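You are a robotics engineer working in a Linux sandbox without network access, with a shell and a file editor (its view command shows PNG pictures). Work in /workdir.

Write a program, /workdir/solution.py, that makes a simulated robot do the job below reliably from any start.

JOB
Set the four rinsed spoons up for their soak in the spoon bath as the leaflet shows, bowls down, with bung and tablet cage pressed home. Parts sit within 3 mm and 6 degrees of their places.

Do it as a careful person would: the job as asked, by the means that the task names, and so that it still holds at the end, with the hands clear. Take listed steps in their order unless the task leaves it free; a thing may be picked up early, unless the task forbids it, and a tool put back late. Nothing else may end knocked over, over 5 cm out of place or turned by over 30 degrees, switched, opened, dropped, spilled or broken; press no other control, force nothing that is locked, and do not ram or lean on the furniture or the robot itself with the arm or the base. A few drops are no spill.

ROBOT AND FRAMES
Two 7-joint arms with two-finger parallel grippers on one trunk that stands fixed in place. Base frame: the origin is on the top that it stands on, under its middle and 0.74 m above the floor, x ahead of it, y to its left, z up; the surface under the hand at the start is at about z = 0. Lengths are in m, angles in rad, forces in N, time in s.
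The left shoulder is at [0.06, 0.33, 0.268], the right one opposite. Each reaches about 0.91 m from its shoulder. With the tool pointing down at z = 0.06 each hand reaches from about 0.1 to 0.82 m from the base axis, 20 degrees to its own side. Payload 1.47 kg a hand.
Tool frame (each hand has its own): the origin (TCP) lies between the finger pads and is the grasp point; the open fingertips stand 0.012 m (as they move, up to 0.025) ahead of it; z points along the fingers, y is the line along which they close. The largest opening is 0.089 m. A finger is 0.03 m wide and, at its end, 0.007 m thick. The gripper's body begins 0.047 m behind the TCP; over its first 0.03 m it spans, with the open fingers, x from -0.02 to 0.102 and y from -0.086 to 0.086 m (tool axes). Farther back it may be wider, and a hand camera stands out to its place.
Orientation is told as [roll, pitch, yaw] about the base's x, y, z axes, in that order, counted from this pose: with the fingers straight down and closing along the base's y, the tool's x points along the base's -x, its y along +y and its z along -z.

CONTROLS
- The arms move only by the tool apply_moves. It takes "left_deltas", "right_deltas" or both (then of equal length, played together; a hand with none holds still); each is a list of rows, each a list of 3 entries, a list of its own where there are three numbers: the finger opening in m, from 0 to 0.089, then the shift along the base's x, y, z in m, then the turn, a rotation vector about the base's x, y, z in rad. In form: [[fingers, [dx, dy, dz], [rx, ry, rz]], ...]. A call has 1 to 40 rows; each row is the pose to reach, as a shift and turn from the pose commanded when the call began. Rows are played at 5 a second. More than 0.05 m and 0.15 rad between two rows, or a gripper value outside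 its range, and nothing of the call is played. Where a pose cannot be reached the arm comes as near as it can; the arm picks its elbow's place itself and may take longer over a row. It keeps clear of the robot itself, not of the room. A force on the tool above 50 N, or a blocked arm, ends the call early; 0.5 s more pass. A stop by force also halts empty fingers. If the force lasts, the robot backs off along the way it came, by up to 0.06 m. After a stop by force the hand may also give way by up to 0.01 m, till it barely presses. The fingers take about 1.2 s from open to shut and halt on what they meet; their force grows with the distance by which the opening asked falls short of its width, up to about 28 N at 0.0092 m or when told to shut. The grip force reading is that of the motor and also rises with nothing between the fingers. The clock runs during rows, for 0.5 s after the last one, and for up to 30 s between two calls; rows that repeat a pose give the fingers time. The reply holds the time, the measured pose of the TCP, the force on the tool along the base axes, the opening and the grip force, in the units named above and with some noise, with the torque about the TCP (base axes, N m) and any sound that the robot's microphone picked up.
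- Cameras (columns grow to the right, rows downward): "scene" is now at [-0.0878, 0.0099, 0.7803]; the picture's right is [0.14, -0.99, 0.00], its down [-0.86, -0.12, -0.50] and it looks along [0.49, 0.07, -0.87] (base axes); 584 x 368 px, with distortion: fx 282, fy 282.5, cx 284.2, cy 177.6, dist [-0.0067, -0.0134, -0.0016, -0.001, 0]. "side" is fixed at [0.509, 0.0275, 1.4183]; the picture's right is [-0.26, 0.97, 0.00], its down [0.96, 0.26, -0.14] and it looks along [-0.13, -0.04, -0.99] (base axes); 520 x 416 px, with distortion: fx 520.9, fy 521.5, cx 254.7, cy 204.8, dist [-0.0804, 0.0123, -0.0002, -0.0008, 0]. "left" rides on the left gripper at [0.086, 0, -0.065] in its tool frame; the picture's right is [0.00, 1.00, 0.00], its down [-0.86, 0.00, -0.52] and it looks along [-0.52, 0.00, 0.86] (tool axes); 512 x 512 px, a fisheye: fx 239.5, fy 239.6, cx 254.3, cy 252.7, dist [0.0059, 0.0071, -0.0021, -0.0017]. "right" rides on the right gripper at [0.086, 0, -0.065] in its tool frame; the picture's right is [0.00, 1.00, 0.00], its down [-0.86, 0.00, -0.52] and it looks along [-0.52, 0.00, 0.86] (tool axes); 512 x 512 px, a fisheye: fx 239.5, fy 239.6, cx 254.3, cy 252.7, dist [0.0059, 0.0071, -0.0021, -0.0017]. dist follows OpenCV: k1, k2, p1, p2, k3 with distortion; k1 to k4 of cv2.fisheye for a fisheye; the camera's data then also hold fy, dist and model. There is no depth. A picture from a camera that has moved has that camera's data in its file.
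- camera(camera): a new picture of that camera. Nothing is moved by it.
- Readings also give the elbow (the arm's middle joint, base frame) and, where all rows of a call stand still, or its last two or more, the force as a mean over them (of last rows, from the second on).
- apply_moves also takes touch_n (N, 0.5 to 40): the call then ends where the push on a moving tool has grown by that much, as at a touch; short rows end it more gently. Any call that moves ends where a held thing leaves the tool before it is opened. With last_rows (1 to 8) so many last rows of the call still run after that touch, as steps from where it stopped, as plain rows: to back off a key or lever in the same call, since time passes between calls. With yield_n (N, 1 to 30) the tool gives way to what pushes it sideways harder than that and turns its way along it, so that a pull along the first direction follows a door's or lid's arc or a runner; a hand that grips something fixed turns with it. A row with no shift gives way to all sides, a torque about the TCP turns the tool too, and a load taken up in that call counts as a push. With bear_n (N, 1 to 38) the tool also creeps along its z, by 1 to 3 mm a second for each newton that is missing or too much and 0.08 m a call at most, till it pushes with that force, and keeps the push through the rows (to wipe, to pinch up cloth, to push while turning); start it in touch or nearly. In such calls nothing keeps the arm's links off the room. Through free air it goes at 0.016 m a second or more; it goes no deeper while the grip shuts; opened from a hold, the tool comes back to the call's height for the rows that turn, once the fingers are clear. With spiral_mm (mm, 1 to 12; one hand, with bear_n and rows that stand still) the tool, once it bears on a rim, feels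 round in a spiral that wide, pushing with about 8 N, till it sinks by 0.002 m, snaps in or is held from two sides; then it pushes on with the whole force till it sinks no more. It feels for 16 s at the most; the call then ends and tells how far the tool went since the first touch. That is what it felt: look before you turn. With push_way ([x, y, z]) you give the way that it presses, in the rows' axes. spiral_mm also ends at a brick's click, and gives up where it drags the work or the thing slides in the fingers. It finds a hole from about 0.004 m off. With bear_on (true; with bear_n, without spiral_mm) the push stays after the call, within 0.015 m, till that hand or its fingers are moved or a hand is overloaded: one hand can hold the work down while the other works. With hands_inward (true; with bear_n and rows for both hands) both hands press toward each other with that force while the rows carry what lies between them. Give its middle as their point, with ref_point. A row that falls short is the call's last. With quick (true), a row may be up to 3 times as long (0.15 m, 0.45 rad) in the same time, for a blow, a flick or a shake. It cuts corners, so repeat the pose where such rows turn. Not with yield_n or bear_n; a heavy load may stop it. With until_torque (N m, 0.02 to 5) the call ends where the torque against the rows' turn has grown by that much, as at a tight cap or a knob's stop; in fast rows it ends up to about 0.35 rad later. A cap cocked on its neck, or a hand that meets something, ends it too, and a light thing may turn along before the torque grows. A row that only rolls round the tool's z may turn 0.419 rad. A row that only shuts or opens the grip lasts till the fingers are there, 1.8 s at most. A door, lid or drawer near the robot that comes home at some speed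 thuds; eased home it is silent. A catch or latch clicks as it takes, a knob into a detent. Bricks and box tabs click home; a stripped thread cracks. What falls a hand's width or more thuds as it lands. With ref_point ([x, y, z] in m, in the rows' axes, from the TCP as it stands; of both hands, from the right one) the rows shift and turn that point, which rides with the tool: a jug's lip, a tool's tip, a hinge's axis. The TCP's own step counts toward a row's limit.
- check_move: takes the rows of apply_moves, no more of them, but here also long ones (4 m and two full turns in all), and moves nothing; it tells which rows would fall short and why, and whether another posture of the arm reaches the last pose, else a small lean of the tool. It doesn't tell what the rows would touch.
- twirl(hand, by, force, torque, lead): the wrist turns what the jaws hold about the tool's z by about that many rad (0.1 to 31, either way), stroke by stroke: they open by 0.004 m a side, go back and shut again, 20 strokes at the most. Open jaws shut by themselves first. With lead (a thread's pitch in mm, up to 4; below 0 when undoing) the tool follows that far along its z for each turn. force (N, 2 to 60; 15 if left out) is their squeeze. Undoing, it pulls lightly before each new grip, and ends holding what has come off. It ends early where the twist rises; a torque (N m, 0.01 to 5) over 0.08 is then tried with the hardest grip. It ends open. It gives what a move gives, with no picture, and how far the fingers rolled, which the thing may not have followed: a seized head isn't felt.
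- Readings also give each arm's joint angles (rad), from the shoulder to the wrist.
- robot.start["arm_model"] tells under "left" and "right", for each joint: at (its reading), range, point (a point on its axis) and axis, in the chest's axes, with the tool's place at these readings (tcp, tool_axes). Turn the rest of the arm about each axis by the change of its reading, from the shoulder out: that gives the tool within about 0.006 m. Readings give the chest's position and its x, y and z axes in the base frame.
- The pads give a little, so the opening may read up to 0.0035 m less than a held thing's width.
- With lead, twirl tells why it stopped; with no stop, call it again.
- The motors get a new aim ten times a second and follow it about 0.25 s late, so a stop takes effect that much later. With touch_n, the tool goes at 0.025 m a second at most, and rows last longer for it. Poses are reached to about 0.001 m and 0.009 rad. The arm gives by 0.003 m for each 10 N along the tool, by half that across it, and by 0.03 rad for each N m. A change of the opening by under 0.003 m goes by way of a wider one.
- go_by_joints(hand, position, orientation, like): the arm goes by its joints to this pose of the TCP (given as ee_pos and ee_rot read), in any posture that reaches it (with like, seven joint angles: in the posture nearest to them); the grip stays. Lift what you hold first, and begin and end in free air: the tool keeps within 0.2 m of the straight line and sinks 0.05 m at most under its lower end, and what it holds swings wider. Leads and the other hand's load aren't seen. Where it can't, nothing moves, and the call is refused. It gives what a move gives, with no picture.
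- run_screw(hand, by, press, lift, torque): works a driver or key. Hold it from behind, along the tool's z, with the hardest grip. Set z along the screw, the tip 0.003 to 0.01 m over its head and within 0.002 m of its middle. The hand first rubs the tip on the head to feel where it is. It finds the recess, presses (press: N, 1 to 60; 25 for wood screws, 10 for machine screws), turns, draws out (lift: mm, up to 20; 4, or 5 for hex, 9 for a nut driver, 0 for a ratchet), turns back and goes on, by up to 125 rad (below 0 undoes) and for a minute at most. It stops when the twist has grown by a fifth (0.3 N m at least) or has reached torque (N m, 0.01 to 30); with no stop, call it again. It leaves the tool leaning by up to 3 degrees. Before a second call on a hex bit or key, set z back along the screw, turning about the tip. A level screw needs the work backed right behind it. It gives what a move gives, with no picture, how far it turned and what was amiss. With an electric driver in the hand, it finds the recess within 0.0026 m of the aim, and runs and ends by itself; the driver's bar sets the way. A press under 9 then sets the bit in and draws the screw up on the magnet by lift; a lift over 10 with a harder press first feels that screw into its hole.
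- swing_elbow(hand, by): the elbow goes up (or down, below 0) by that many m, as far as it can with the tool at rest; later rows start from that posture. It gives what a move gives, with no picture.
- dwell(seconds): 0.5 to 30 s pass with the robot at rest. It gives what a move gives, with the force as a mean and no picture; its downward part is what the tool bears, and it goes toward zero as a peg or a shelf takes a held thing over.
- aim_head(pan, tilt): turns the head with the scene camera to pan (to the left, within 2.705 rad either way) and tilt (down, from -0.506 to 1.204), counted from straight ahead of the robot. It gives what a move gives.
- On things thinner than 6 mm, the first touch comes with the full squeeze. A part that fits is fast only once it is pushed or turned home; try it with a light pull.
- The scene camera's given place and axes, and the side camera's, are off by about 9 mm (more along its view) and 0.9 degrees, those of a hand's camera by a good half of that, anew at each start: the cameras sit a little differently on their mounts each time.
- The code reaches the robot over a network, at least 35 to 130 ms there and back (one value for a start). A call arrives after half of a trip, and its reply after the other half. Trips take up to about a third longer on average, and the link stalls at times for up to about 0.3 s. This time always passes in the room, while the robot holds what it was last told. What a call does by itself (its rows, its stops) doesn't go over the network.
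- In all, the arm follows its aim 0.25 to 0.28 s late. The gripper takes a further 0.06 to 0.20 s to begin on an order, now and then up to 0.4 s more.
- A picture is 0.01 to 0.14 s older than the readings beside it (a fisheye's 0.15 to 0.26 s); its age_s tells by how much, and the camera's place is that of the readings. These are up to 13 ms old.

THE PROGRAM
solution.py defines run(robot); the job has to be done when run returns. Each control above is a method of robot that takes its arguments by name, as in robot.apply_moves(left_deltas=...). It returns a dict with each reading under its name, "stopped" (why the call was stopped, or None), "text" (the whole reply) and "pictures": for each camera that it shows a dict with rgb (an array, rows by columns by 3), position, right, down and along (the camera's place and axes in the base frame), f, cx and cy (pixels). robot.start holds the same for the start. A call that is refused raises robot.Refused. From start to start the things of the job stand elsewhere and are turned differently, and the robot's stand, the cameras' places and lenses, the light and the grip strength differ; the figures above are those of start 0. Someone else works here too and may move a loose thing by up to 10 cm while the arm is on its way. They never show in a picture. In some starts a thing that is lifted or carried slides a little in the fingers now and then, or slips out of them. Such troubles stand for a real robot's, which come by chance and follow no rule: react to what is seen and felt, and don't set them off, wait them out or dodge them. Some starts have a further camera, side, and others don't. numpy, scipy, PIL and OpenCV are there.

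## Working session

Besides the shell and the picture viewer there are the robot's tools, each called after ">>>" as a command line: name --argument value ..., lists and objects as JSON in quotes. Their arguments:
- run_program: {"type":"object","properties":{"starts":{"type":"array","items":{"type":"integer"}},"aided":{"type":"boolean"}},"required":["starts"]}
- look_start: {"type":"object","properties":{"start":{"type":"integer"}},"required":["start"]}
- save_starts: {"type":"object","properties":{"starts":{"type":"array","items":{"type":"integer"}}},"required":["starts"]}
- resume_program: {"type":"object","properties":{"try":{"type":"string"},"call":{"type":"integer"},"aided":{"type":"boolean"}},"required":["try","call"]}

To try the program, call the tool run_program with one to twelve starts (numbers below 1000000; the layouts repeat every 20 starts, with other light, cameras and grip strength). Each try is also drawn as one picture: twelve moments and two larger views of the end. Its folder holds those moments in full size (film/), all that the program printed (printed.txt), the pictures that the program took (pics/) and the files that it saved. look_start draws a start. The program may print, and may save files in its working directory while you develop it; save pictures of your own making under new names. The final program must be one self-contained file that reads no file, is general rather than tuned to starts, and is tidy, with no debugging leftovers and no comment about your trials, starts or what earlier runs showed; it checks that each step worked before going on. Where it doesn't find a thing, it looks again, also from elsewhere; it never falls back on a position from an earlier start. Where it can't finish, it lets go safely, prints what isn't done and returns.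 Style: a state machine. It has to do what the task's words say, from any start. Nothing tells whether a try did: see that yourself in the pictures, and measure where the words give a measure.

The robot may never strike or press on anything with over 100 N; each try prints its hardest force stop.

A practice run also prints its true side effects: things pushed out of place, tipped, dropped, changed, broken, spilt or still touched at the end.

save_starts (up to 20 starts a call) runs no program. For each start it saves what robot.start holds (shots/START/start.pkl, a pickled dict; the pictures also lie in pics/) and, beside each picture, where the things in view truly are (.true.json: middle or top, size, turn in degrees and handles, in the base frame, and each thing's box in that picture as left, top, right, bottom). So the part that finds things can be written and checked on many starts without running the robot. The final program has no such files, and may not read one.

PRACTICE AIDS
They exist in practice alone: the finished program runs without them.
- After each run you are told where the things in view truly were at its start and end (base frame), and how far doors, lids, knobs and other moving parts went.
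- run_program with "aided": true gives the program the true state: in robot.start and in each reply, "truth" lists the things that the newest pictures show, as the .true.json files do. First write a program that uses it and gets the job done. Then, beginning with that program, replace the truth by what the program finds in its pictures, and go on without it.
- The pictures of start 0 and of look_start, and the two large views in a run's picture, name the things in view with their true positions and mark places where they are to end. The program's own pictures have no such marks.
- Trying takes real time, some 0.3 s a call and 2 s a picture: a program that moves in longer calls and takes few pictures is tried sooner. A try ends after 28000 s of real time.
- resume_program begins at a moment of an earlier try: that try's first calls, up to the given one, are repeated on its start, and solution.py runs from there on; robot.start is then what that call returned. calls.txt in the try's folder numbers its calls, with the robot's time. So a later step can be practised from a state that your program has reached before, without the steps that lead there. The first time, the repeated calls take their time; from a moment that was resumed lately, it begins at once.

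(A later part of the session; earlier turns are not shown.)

```bash
cd /workdir; cat src/h_job.py
```

```text
# ---------------------------------------------------------------- the job

# Eye, twist and pitch of the left hand's camera; the right hand mirrors them.
STATIONS = [([0.38, 0.40, 0.37], -1.6, 0.45), ([0.28, 0.24, 0.35], 0.0, 0.4),
            ([0.44, 0.22, 0.36], 1.6, 0.45), ([0.30, 0.02, 0.34], -0.9, 0.3)]
# Twist, distance, height and pitch of the views round the bath.
BATH_VIEWS = [(-2.14, 0.07, 0.20, 0.0), (-0.74, 0.0, 0.24, 0.45), (0.76, 0.07, 0.19, 0.0), (2.06, 0.02, 0.22, 0.3)]
SEARCH_PLACES = [np.array([x, y, 0]) for x in (0.25, 0.5) for y in (-0.38, -0.13, 0.13, 0.38)]
HOVER, MOST_TRIES = 0.085, 30
# Offsets in mm across the fingers, tried in turn when a round part catches on the way down.
SEARCH = (0, 0, 1.2, -1.2, 2.4, -2.4)


class GiveUp(Exception):
    pass


class Job:
    """The state machine: each state is a method that returns the next one."""

    def __init__(self, robot):
        self.arms = [Arm(robot, side) for side in ("left", "right")]
        self.table = Table(self.arms)
        self.part = self.grasp = self.taking = self.held = self.seat = None
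        self.views, self.surveys, self.unsure = [], 0, False

    @property
    def arm(self):
        return self.grasp.arm

    def run(self):
        state = self.survey
        while state:
            try:
                state = state()
            except (GiveUp, self.arms[0].robot.Refused) as trouble:
                print(f"Stopped: {trouble}.")
                state = self.stop if state not in (self.stop, self.finish) else None

    # ---- moving about

    def other(self, arm):
        return self.arms[arm is self.arms[0]]

    def use(self, arm):
        """Takes the other arm out of the way."""
        self.other(arm).park()
        return arm

    def holding(self):
        return self.held is not None and abs(self.arm.width - self.grasp.width) < min(4 * MM, self.grasp.width / 2)

    def travel(self, arm, goal):
        """Takes the tool to the goal, over whatever is in the way; returns whether it got there."""
        load = self.held(some(self.part.shape.points, 80)) if self.held else np.zeros((1, 3))
        for stops in first(routes(arm, goal, self.table.obstacles(self.part), load), 6):
            if arm.can_follow(stops):
                return all(arm.at(stop) or arm.move(stop, 0.025 if self.held else 0.04) for stop in stops)
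        arm.rise()
        above = any(arm.swing(backed(goal, height)) and arm.can_follow([goal]) for height in (HIGH, 0.2))
        return above and arm.move(goal)

    def look_from(self, options):
        """Views from the best of the (cost, (arm, poses)) options that can be reached."""
        obstacles = self.table.obstacles(self.part)

        def cramped(option):
            return crowding(min(clearance(pose, WIDE, obstacles) for pose in option[1]) - 15 * MM)

        def strain(option):
            arm, poses = option
            return arm.posture(poses[0])[0] / 4

        for _, (arm, poses) in first(cheapest(options, cramped, strain, limit=8), 8):
            arm.grip = WIDE
            if self.use(arm).can_reach(poses[0]) and self.travel(arm, poses[0]):
                return [arm.look() for pose in poses if arm.at(pose) or arm.move(pose, rest=1)]
        return []

    def look_down(self, place, side_on=False):
        """Three views from over the place, a few centimetres apart."""
        options = []
        for arm, twist, height, inward in product(self.arms, (0, -1.3, 1.3), (0.24, 0.33), (0, 0.07, 0.14)):
            eye = (place + inward * unit(MIDDLE - place)) * [1, 1, 0] + height * Z
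            eye += 0.03 * heading(arm.facing(eye) + twist * arm.outward)
            poses = [arm.viewpoint(eye, twist, 0.45) + 0.035 * heading(angle) for angle in (np.pi, -1.05, 1.05)]
            cost = 4 * (height + inward) + norm(eye - arm.shoulder) + 0.5 * (side_on != bool(twist))
            options.append((cost, (arm, poses)))
        return self.look_from(options)

    def look_round(self, place):
        """Slanting views of the place from three sides."""
        views, facing = [], min(self.arms, key=lambda arm: norm(arm.tool.pos - place)).facing(place)
        swerves, heights, ranges = (0, -0.35, 0.35, -0.7, 0.7), (0.17, 0.21, 0.27), (0.17, 0.12, 0.07)
        for side in (-2.0, 0, 2.0):
            options = []
            for arm, swerve, height, away in product(self.arms, swerves, heights, ranges):
                axes = tool_axes(facing + side + swerve)
                eye = place * [1, 1, 0] + away * axes[:, 0] + height * Z
                cost = abs(swerve) + 8 * (height - away) + 2 * norm(arm.tool.pos - place)
                options.append((cost, (arm, [Pose(eye - axes @ CAMERA_PLACE, axes)])))
            views += self.look_from(options)
        return views

    def plan(self, ways):
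        """The cheapest of the ways to get at the part for which the robot itself leaves room, if any."""
        part = self.part

        def hindrance(grasp):
            arm, tool = self.use(grasp.arm), part.pose * grasp.hold
            if not (arm.can_reach(tool) and arm.can_reach(tool.back(STANDBY))):
                return np.inf
            seats = list(first(self.table.seats(part, grasp), 4 * grasp.upright))
            return DETOUR * (bool(seats) and not any(arm.can_reach(seat * grasp.hold) for _, seat in seats))

        best, checks_left = (np.inf, None), dict.fromkeys(self.arms, 75)
        for cost, grasp in ways(part, self.arms):
            if cost >= best[0] or not any(checks_left.values()):
                break
            if checks_left[grasp.arm]:
                checks_left[grasp.arm] -= 1
                best = min(best, (cost + hindrance(grasp), grasp), key=lambda option: option[0])
        return best[1]

    def enclose(self, grasp):
        """Brings the open fingers round the part; returns whether they got there."""
        arm, tool = grasp.arm, self.part.pose * grasp.hold
        arm.move(tool.back(0.045))
        arm.move(tool, 0.004, touch_n=4)
        if not (arm.reply["stopped"] or arm.at(tool, MM)) and arm.at(tool, 4 * MM):
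            arm.move(arm.aim + (tool.pos - arm.tool.pos), touch_n=4)
        return arm.at(tool, 6 * MM, 0.06) and (~tool)(arm.tool.pos)[2] > -3.5 * MM

    def take_hold(self, grasp):
        """Shuts the fingers; returns the part's pose in the tool's frame if they have it."""
        arm, tool = grasp.arm, self.part.pose * grasp.hold
        if arm.reply["stopped"]:
            arm.move(arm.aim.back(1.2 * MM))
        arm.fingers(0.0)
        arm.play([arm.aim])
        fits = abs(arm.width - grasp.width) < min(4 * MM, grasp.width / 2)
        if not fits and (grasp.upright or arm.width < 1.2 * MM):
            arm.fingers(grasp.opening)
            return None
        grasp.width, grasp.sure = arm.width, fits or self.part.round
        held = ~grasp.hold + (~arm.tool)(tool.pos) * [1, 0, 1]
        return held if self.part.round else squared(held, grasp.width)

    def lift(self):
        """Raises the held part clear of the bath's rim."""
        aim = self.arm.aim
        rise = max(0, HOVER - (aim * self.held)(self.part.shape.points)[:, 2].min())
        self.arm.move(aim + rise * Z if self.table.in_bath(aim) else backed(aim, aim.pos[2] + rise), 0.015)

    def set_down(self):
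        """Stands the held part on the open table, as upright as the hold allows; returns whether it did."""
        arm = self.arm
        self.lift()
        for _, tool in first(self.table.free_places(self.part, self.grasp, self.held), 8):
            if self.holding() and arm.can_reach(tool) and self.travel(arm, tool + HOVER * Z) and self.holding():
                if arm.move(tool + 0.02 * Z, 0.008, touch_n=4):
                    arm.move(tool + -2 * MM * Z, 0.0015, touch_n=3)
                self.let_go(self.grasp.width + 2 * RELEASE_GAP)
                return True
        return False

    def let_go(self, opening):
        """Eases off, opens the fingers that far and draws them out."""
        arm = self.arm
        self.part.pose, self.held, arm.grip = arm.tool * self.held, None, opening
        arm.play([arm.aim + 0.3 * MM * max(0, arm.force[2]) * Z] * 4)
        arm.move(arm.aim + (0.14 - arm.aim.pos[2]) * Z if self.table.in_bath(arm.aim) else backed(arm.aim, 0.14), 0.015)

    def over_seat(self, height):
        """The tool's pose with the held part over its seat and the part's foot at that height."""
        seat = self.table.bath * self.seat
        return seat * ~self.held + (height - seat.pos[2]) * Z

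    # ---- the states

    def survey(self):
        """Both hands look over the table: camera mounts, bath, parts and clutter."""
        self.surveys += 1
        if self.surveys > 3:
            raise GiveUp("the bath was not found")
        table, overview, clouds = self.table, [], []
        for arm in self.arms:
            self.use(arm)
            arm.mount, arm.bias, triples = np.zeros(6), np.zeros(3), []
            for eye, twist, pitch in STATIONS:
                station = arm.viewpoint(np.array(eye) * [1, arm.outward, 1], twist + 0.3 * (self.surveys - 1), pitch)
                if arm.swing(station):
                    triples.append([arm.look()])
                    for shift in (0.04 * X, -0.04 * arm.outward * Y):
                        arm.move(station + shift)
                        triples[-1].append(arm.look())
            views = [triple[0] for triple in triples]
            guess, _ = max((find_bath([view], (0.1, -0.25), (0.55, 0.25), rough=True) for view in views),
                           key=lambda found: found[1], default=(None, 0))
            if guess is None:
                return self.survey
            for twist, distance, height, pitch in BATH_VIEWS:
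                back = heading(arm.facing(guess.pos) + twist * arm.outward)
                eye = guess.pos * [1, 1, 0] - distance * back + height * Z
                if arm.swing(arm.viewpoint(eye, twist, pitch)):
                    views.append(arm.look())
            arm.park()
            bath, score = calibrate(views, guess)
            if score < 0.5:
                return self.survey
            arm.bias = bath.pos[2] * Z
            arm.take(arm.reply)
            table.bath = bath + -arm.bias
            triples = [[view.mapped(Pose(-arm.bias)) for view in triple] for triple in triples]
            overview += [triple[0] for triple in triples]
            clouds += [relief([ahead, start, aside]) for start, ahead, aside in triples]
        chart, table.overview = Chart(overview, *TABLE), overview
        for part in sorted(table.parts, key=lambda part: -part.typical):
            found = table.sightings(part, chart, overview)
            if found and found[0].quality > 0.55:
                table.note(part, found[0])
        table.note_clutter(clouds)
        return self.choose

    def choose(self):
        """Takes up whatever lies loose in the bath, or else the first part that is not yet in its place."""
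        if self.unsure:
            return self.inspect
        waiting = self.table.waiting()
        if not waiting:
            return self.finish
        self.part = [waiting[0], *(part for part in waiting if part.pose and self.table.in_bath(part.pose))][-1]
        self.part.tries += 1
        if self.part.tries > MOST_TRIES:
            raise GiveUp(f"the {self.part.name} would not go into its place")
        return self.reach if self.part.pose else self.find

    def find(self):
        """Looks for the part again: round where it was last, then all over the table."""
        part, table, best = self.part, self.table, Sighting(None, True, 0)
        last = (part.pose or table.bath).pos
        for number, place in enumerate([last, last, *sorted(SEARCH_PLACES, key=lambda place: norm(place - last))]):
            views = self.look_down(place, side_on=number == 1)
            found = table.sightings(part, Chart(views, place - 0.2, place + 0.2), views) if views else []
            if found and found[0].quality > 0.35:
                views += self.look_round(found[0].pose(part.shape.middle))
                better = table.judged(part, found[:10], views)[0]
                if better.quality > best.quality:
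                    best, self.views = better, views
            if best.quality > 0.55:
                break
        if best.quality < 0.3:
            raise GiveUp(f"the {part.name} was not found")
        table.note(part, best)
        if norm(part.pose.pos - table.bath.pos) < 0.17:
            table.track_bath(self.views[:3], table.screens(None))
        return self.choose

    def reach(self):
        """Brings the fingers over the part and measures it from two distances."""
        part, table = self.part, self.table
        grasp = self.plan(table.grasps)
        if not (part.slid or grasp and table.gap(part, grasp) > (len(part.failed) - 3 * part.round) * MM):
            grasp = self.plan(table.slides) or grasp
        part.slid = grasp is not None and grasp.drag is not None
        if not grasp:
            part.doubts.append(part.pose)
            return self.find
        self.grasp, arm, views = grasp, self.use(grasp.arm), [] if part.level else list(self.views)
        arm.grip = grasp.opening
        part.failed.append((arm, part.pose * grasp.hold))
        if not self.travel(arm, (part.pose * grasp.hold).back(STANDBY)):
            return self.choose
        for back in (STANDBY, 0.05):
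            if back < STANDBY and not arm.move((part.pose * self.grasp.hold).back(back), 0.005, touch_n=5):
                return self.retreat
            views.append(arm.look())
            pose, score = refine(part, part.pose, views, LEVEL if part.level else LOOSE, table.screens(part))
            if score < 0.22 * part.trust(part.pose):
                return self.withdraw
            self.grasp, part.pose = followed(self.grasp, part, pose, table.floor(pose)), pose
        return self.slide if part.slid else self.grip

    def slide(self):
        """Presses the shut fingertips on a part that lies too cramped to be gripped, and draws it into the open."""
        arm, tool = self.arm, self.part.pose * self.grasp.hold
        if arm.move(tool.back(0.012), 0.006, touch_n=3):
            arm.move(tool.back(-6 * MM), 0.0015, touch_n=2)
        if not (arm.reply["stopped"] and arm.at(tool, 4 * MM)):
            return self.withdraw
        arm.move(arm.aim + self.grasp.drag, 0.004, bear_n=4)
        arm.move(backed(arm.aim, 0.14), 0.015)
        self.part.failed = []
        self.unsure |= self.table.in_bath(tool)
        return self.find

    def grip(self):
        """Takes the part between the fingers."""
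        part = self.part
        if not self.enclose(self.grasp):
            unforeseen = self.arm.reply["stopped"] and self.table.gap(part, self.grasp) > 3 * MM
            return self.withdraw if unforeseen else self.retreat
        self.held = self.take_hold(self.grasp)
        if not self.held:
            return self.withdraw
        # Only flat on the table is it plain which way up a fallen spoon lies.
        flat = part.level and part.pose.pos[2] < 5 * MM
        doubtful = part.shape is SPOON and part.gripped and self.grasp.upright and not flat
        part.failed, part.doubts, part.gripped = part.failed[:-1], [], True
        if doubtful or not self.grasp.sure or part is not self.table.waiting()[0]:
            return self.put_back
        return self.carry if self.grasp.upright else self.offer

    def retreat(self):
        """Draws the empty fingers back from a grasp for which there proved to be no room."""
        self.unsure |= self.table.in_bath(self.part.pose)
        self.arm.move(backed(self.arm.aim, 0.14), 0.015)
        return self.choose

    def withdraw(self):
        """Draws back from a part that does not lie as it seemed."""
        self.retreat()
        self.part.doubts.append(self.part.pose)
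        return self.find

    def offer(self):
        """Holds a fallen part out so that the other hand can take it the right way up."""
        part, table, giver, taker = self.part, self.table, self.arm, self.other(self.arm)
        giving, obstacles = replace(self.grasp, hold=~self.held), table.obstacles(part)
        options = [(cost, replace(grasp, arm=taker)) for cost, grasp in first(takings(part, giving), 12)]
        self.lift()
        if not (options and self.holding() and giver.rise() and giver.straighten() and taker.straighten()):
            taker.park()
            return self.put_back
        for _, self.taking in first(cheapest(options, lambda grasp: table.seating_cost(part, grasp)), 3):
            taker.grip = self.taking.opening
            for _, pose in first(meetings(part, giving, self.taking, obstacles), 12):
                taken = pose * self.taking.hold
                way = [taken.back(STANDBY) + ASIDE * taker.outward * Y, taken.back(STANDBY), taken]
                if self.holding() and taker.can_follow(way) and giver.follow([pose * giving.hold], 0.025):
                    if self.holding() and taker.can_follow(way) and taker.follow(way[:2]):
                        return self.take_over
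                    taker.straighten()
                    giver.straighten()
        taker.park()
        return self.put_back

    def take_over(self):
        """The other hand measures the offered part and takes it; the empty hand makes way."""
        part, giving, taker = self.part, self.grasp, self.taking.arm
        closing = np.abs(self.held.axes[1])
        spread = np.r_[(4 - 3 * closing) * MM, 0.015 + 0.06 * closing]
        views = [self.arm.look()]
        part.pose = self.arm.tool * self.held
        for back in (STANDBY, 0.05):
            taker.move((part.pose * self.taking.hold).back(back), 0.005, touch_n=5)
            views.append(taker.look())
            pose, score = refine(part, part.pose, views, spread, reaches=(12, 7, 4, 2.5, 1.5))
            part.pose = pose if score > 0.2 else part.pose
        held, empty = self.take_hold(self.taking) if self.holding() and self.enclose(self.taking) else None, self.taking
        if held:
            self.grasp, self.held, empty = self.taking, held, giving
        empty.arm.fingers(empty.opening)
        empty.arm.move(empty.arm.aim.back(0.08), 0.01)
        empty.arm.park(ASIDE)
        if self.holding():
            self.arm.straighten()
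        return self.carry if held and self.holding() and part.shape is not CAGE else self.put_back

    def carry(self):
        """Lifts the part and brings it over its seat."""
        arm, hold = self.arm, ~self.held
        self.part.tries += 1
        self.lift()
        for _, seat in first(self.table.seats(self.part, replace(self.grasp, hold=hold)), 4):
            self.seat = ~self.table.bath * seat
            if self.holding() and arm.can_reach(seat * hold) and self.travel(arm, self.over_seat(HOVER)):
                return self.align if self.part.tries < MOST_TRIES else self.put_back
        return self.put_back

    def align(self):
        """Measures the bath, and the part in the fingers, from two heights."""
        arm, part, views = self.arm, self.part, []
        for height in (HOVER, part.hover + 8 * MM):
            if not arm.at(self.over_seat(height)):
                arm.move(self.over_seat(height), 0.015, rest=1)
            views.append(arm.look())
            if not self.holding():
                return self.dropped
            seen = self.table.track_bath(views[-1:], self.table.screens(part) + [(part.shape, arm.tool * self.held)])
            if not seen and height == HOVER:
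                self.unsure = True
                return self.put_back
            if not arm.at(self.over_seat(height), 0.02, 0.3):
                return self.carry
        self.held = held_pose(part, self.held, views)
        return self.feel if part.spans_bath else self.insert

    def feel(self):
        """Feels for the wall with one end of a comb or the bar, dips that end into its slot and levels the part."""
        arm, seat = self.arm, self.table.bath * self.seat
        end = (1 if (~self.held).pos[0] > 0 else -1) * (-1) ** self.part.misses
        beside = -np.sign(self.seat.pos[1]) * 0.025 * self.table.bath.axes[:, 1]

        def dipped(gap, height=0.044, tilt=0.1):
            corner = Pose([end * (HALF_BATH - gap * MM), 0, height - seat.pos[2]], turn(end * tilt * Y))
            return seat * corner * Pose(-end * HALF_LENGTH * X) * ~self.held

        if not (arm.move(dipped(12, 0.062) + beside, rest=1) and arm.move(dipped(12) + beside, 0.003, touch_n=3)):
            return self.missed
        if arm.move(dipped(-10) + beside, 0.001, touch_n=2):
            return self.missed
        self.held = self.held * Pose((dipped(0.8).pos - arm.tool.pos) @ seat.axes * X)
        arm.play([dipped(4) + beside, dipped(4, 0.062) + beside, dipped(2.5, 0.062), dipped(2.5, 0.062)])
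        stages = [(dipped(2, 0.04), 0.0025), (dipped(0.5, 0.04, 0.055), 0.0012), (dipped(1, 0.04, 0), 0.0012)]
        return self.insert if all(arm.move(goal, step, touch_n=5) for goal, step in stages) else self.missed

    def insert(self):
        """Lowers the part into its seat, and presses it home if it is one that snaps in."""
        arm, part = self.arm, self.part
        aside = heading(tool_yaw(arm.aim.axes)) * SEARCH[part.misses % len(SEARCH)] * MM * part.round
        goal, heard = self.table.bath * self.seat * ~self.held + aside, ""
        if not part.spans_bath:
            arm.move(self.over_seat(part.hover) + aside, rest=1)
        for _ in range(5):
            before = arm.tool.pos[2]
            arm.move(goal + 3 * MM * Z, 0.003, touch_n=4)
            heard += str(arm.reply.get("heard"))
            rubs = before - arm.tool.pos[2] > 1.5 * MM and part.hover - 9 * MM > (arm.tool * self.held).pos[2]
            if not (arm.reply["stopped"] and rubs and self.holding()):
                break
        if arm.at(goal, 9 * MM) and "snap" not in heard:
            arm.move(goal + -7 * MM * Z, 0.0012, touch_n=14 if part.snaps else 3)
            heard += str(arm.reply.get("heard"))
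        slack = (2.5 if part.round else 3.5 if part.spans_bath else 8) * MM
        home = "snap" in heard if part.snaps else arm.tool.pos[2] - goal.pos[2] < slack
        return self.release if home and self.holding() else self.missed

    def missed(self):
        """The part caught on something: tries again, and after a few tries grips it anew."""
        self.part.misses += 1
        patience = 2 if self.part.spans_bath else len(SEARCH)
        return self.carry if self.holding() and self.part.misses % patience else self.put_back

    def release(self):
        """Lets go of the seated part and checks it by sight."""
        part, table, arm = self.part, self.table, self.arm
        self.let_go(self.grasp.width + RELEASE_GAP)
        arm.grip = 0.06
        arm.move(arm.aim + 0.02 * Z)
        views = [arm.look()]
        table.track_bath(views, table.screens(None))
        table.check(part, views)
        self.unsure = part.seated and len(table.waiting()) < 2
        return self.choose

    def inspect(self):
        """Looks where the bath stands, and whether the parts that lie loose in their seats are still there."""
        table, self.unsure = self.table, False
        for look in (self.look_down, self.look_round):
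            views = look(table.bath.pos)
            if views and table.track_bath(views, table.screens(None)):
                break
        else:
            raise GiveUp("the bath was not found again")
        cage, bar = (next(part for part in table.parts if part.shape is shape) for shape in (CAGE, BAR))
        for part in table.parts:
            if part.seated and (part.shape is SPOON or part.shape is TABLET and not cage.seated):
                table.check(part, views)
        bar.seated &= not table.waiting()
        return self.choose

    def put_back(self):
        """Sets the held part down, to grip it anew."""
        if not (self.holding() and self.set_down()):
            if self.holding():
                raise GiveUp(f"no room to set the {self.part.name} down")
            return self.dropped
        if self.part.misses and self.grasp.upright:
            self.part.doubts.append(self.part.pose)
        return self.find

    def dropped(self):
        """The part has left the fingers: notes where, and looks for it."""
        self.part.pose, self.held, self.unsure = self.arm.tool * self.held, None, True
        return self.find

    def stop(self):
        """Lets go safely of whatever is still held."""
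        if self.holding() and not self.set_down() and self.holding():
            self.arm.move(self.arm.aim + -self.arm.aim.pos[2] * Z, 0.004, touch_n=3)
            self.let_go(self.grasp.opening)
        return self.finish

    def finish(self):
        """Takes both hands clear and tells how things stand."""
        waiting = ", ".join(part.name for part in self.table.waiting())
        print(f"Not in place: {waiting}." if waiting else "Done: all parts are in the bath.")
        for arm in self.arms:
            arm.park()


def run(robot):
    Job(robot).run()
```

```bash
cd /workdir; cat src/d_arm.py
```

```text
# ---------------------------------------------------------------- the arms

WIDE, HIGH = 0.089, 0.28
OPEN_AIR, WALL = 0.48, 0.71  # how far ahead a swing may begin or end, and how far ahead any of the hand may go


def tool_yaw(axes):
    return np.arctan2(-axes[0, 1], axes[1, 1])


def backed(tool, height):
    """The tool drawn back along its fingers, or nearly, until it is that high."""
    way = -tool.axes[:, 2] * [1, 1, 0] / max(-tool.axes[2, 2], 0.8) + Z
    rise = max(height - tool.pos[2], 0)
    return tool + (way * min(rise, 0.12) + Z * max(rise - 0.12, 0))


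class Arm:
    """One arm: its readings, its kinematics and its ways to move."""

    def __init__(self, robot, side):
        self.robot, self.side = robot, side
        self.model = {key: np.array(value) for key, value in robot.start["arm_model"][side].items()}
        self.chest = Pose(robot.start["chest position"], np.transpose(robot.start["chest axes"]))
        self.shoulder = self.chest(self.model["point"][0])
        self.outward = np.sign(self.shoulder[1])
        self.mount, self.bias = np.zeros(6), np.zeros(3)
        self.grip = WIDE
        self.take(robot.start)

    def take(self, reply, aim=None):
        """Notes the readings, and the commanded pose, round which the tool wanders by a millimetre."""
        self.reply = reply
        angles = Rotation.from_euler("xyz", reply[self.side + "_ee_rot"])
        self.tool = Pose(reply[self.side + "_ee_pos"] - self.bias, angles.as_matrix() @ TOOL_DOWN)
        self.aim = aim or self.tool
        self.width = reply[self.side + "_grip_width"]
        self.joints = np.array(reply[self.side + "_joint angles"])
        self.force = np.array(reply.get(self.side + "_mean force", reply[self.side + "_ft_force"]))
        return reply

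    def forward(self, joints):
        """The tool's pose at these joint angles, and its Jacobian."""
        link, points, axes = self.chest, [], []
        for point, axis, angle in zip(self.model["point"], self.model["axis"], joints - self.model["at"]):
            points.append(link(point))
            axes.append(link.axes @ axis)
            step = turn(axis * angle)
            link = link * Pose(point - step @ point, step)
        tool = link * Pose(self.model["tcp"], self.model["tool_axes"].T)
        return tool, np.vstack([np.cross(axes, tool.pos - points).T, np.transpose(axes)])

    def facing(self, pos):
        """The tool's yaw at which the camera points away from the shoulder."""
        return bearing(pos - self.shoulder) + np.pi

    def twist(self, tool):
        return wrap(tool_yaw(tool.axes) - self.facing(tool.pos))

    def posture(self, goal):
        """How strained the arm is at the goal (infinite if out of reach), and its joint angles there."""
        mirror = -self.model["axis"][0][2]
        low, high = self.model["range"].T + np.array([[0.1], [-0.1]])
        best, across = (np.inf, None), 60 * max(0, -self.outward * goal.pos[1] - 0.15) ** 2
        pan, roll = -mirror * bearing(goal.pos - self.shoulder), mirror * self.twist(goal)
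        for swivel in (0.0, -0.7, 0.7):
            q = np.array([pan - swivel, -0.3, swivel, 2.2, swivel / 2, 1.2, roll])
            for _ in range(30):
                tool, jacobian = self.forward(q)
                error = np.r_[goal.pos - tool.pos, cv2.Rodrigues(goal.axes @ tool.axes.T)[0].ravel()]
                weight = np.array([0, 0, 1, 0, 1, 0, 0]) + 400.0 * ((q < low) | (q > high))
                wish = np.where(weight > 1, np.clip(q, low, high), 0) - q
                step = np.linalg.solve(1e6 * jacobian.T @ jacobian + np.diag(weight + 2),
                                       1e6 * jacobian.T @ error + weight * wish)
                q = q + step * min(1.0, 0.4 / np.abs(step).max())
                if np.abs(step).max() < 0.004:
                    break
            if norm(error) < 0.002 and np.maximum(low - q, q - high).max() < 0.06:
                beyond_ease = [abs(q[6]) - 2.5, 0.9 - q[3], q[3] / 2 - 1.4, -1.1 - q[1], -q[5]]
                strain = q[2] ** 2 + q[4] ** 2 + 4 * np.maximum(beyond_ease, 0).sum()
                best = min(best, (strain + across, q), key=lambda option: option[0])
                if strain < 0.3:
                    break
        return best

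    def path(self, start, goal, step):
        """Poses on a straight line, turning the way round that the wrist can go."""
        spin = self.twist(goal) - self.twist(start) + wrap(self.facing(goal.pos) - self.facing(start.pos))
        spin = wrap(spin) if abs(wrap(spin)) < 0.4 else spin
        spin *= norm(start.offset(goal)[3:]) > 0.4
        lean = turn_vector(turn(-spin * Z) @ goal.axes @ start.axes.T)
        count = int(max(norm(goal.pos - start.pos) / step, (abs(spin) + norm(lean)) / 0.12)) + 1
        return [Pose(start.pos + k * (goal.pos - start.pos), turn(k * spin * Z) @ turn(k * lean) @ start.axes)
                for k in np.arange(1, count + 1) / count]

    def rows(self, poses):
        return {self.side + "_deltas": [[float(self.grip), (pose.pos - self.aim.pos).tolist(),
                                         turn_vector(pose.axes @ self.aim.axes.T).tolist()] for pose in poses]}

    def play(self, poses, **options):
        start, goal = self.aim, poses[-1]
        reply = self.take(self.robot.apply_moves(**self.rows(poses), **options))
        way = goal.pos - start.pos
        if "row's line" in str(reply["stopped"]):
            goal = Pose(start.pos + unit(way) * (unit(way) @ (self.tool.pos - start.pos)), self.tool.axes)
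        elif reply["stopped"] or "out of reach" in reply["text"] or not self.at(goal, 10 * MM, 0.08):
            return reply
        lag = goal.offset(self.tool)
        excess = max(0, 1 - 1.5 * MM / (norm(lag[:3]) + 1e-9))
        self.aim = goal.nudged((0.2 * (norm(way) > 5 * MM) + 0.5 * excess) * lag)
        return reply

    def can_reach(self, goal):
        """Whether the robot itself leaves room for the tool at the goal."""
        text = self.robot.check_move(**self.rows([goal]))["text"]
        return "fall short" not in text or "another posture" in text

    def can_follow(self, stops):
        """Whether the arm can go straight from stop to stop, from its present posture."""
        poses = [pose for a, b in zip([self.aim, *stops], stops) for pose in self.path(a, b, 0.04)]
        return "fall short" not in self.robot.check_move(**self.rows(some(np.array(poses), 40)))["text"]

    def at(self, goal, shift=3 * MM, angle=0.03):
        offset = self.tool.offset(goal)
        return norm(offset[:3]) < shift and norm(offset[3:]) < angle

    def move(self, goal, step=0.03, rest=0, **options):
        """Goes straight to the goal; returns whether it got there unstopped."""
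        while True:
            poses = self.path(self.aim, goal, step) + [goal] * rest
            if self.play(poses[:24], **options)["stopped"]:
                return False
            if len(poses) <= 24:
                return self.at(goal, 8 * MM, 0.06)
            if not self.at(poses[23], 8 * MM, 0.06):
                return False

    def fingers(self, opening):
        self.grip = opening
        self.play([self.aim])

    def swing(self, goal):
        """Goes by the joints through free air, well away from the wall; returns whether it got there."""
        start, end = (pose + min(0, OPEN_AIR - pose.pos[0]) * X for pose in (self.aim, goal))
        _, joints = self.posture(end)
        if joints is None:
            return False
        if not self.at(start, 0.02, 0.1):
            self.move(start)
        angles = Rotation.from_matrix(end.axes @ TOOL_DOWN).as_euler("xyz")
        try:
            self.take(self.robot.go_by_joints(hand=self.side, position=(end.pos + self.bias).tolist(),
                                              orientation=angles.tolist(), like=joints.tolist()))
        except self.robot.Refused:
            return False
        return self.at(goal, 8 * MM, 0.06) or self.at(end, 8 * MM, 0.06) and self.move(goal)

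    def follow(self, stops, step=0.04):
        """Goes straight from stop to stop if the joints allow it; returns whether it got there."""
        return self.can_follow(stops) and all(self.at(stop) or self.move(stop, step) for stop in stops)

    def rise(self):
        """Draws back to above everything on the table."""
        return self.tool.pos[2] > HIGH - 0.03 or self.move(backed(self.aim, HIGH))

    def straighten(self):
        """Points the tool down again, high over the arm's own half of the table."""
        place = np.array([0.38, 0.24 * self.outward, 0.34])
        goal = Pose(place, tool_axes(self.facing(place)))
        return self.follow([goal]) or self.swing(goal)

    def park(self, aside=0.0):
        rest = Pose([0.30, 0.50 * self.outward, 0.36], tool_axes(1.9 * self.outward))
        if not self.at(rest, 0.02, 0.2):
            if aside:
                self.move(self.aim + aside * self.outward * Y)
            self.rise()
            if not self.swing(rest) and self.straighten():
                self.swing(rest)

    def look(self):
        self.take(self.robot.dwell(seconds=0.5), self.aim)
        picture = self.robot.camera(camera=self.side)["pictures"][self.side]
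        return View(picture, self.tool + self.bias, self.width, self.mount).mapped(Pose(-self.bias))

    def viewpoint(self, eye, twist, pitch):
        axes = tool_axes(self.facing(eye) + twist * self.outward, pitch)
        return Pose(eye - axes @ CAMERA_PLACE, axes)
```

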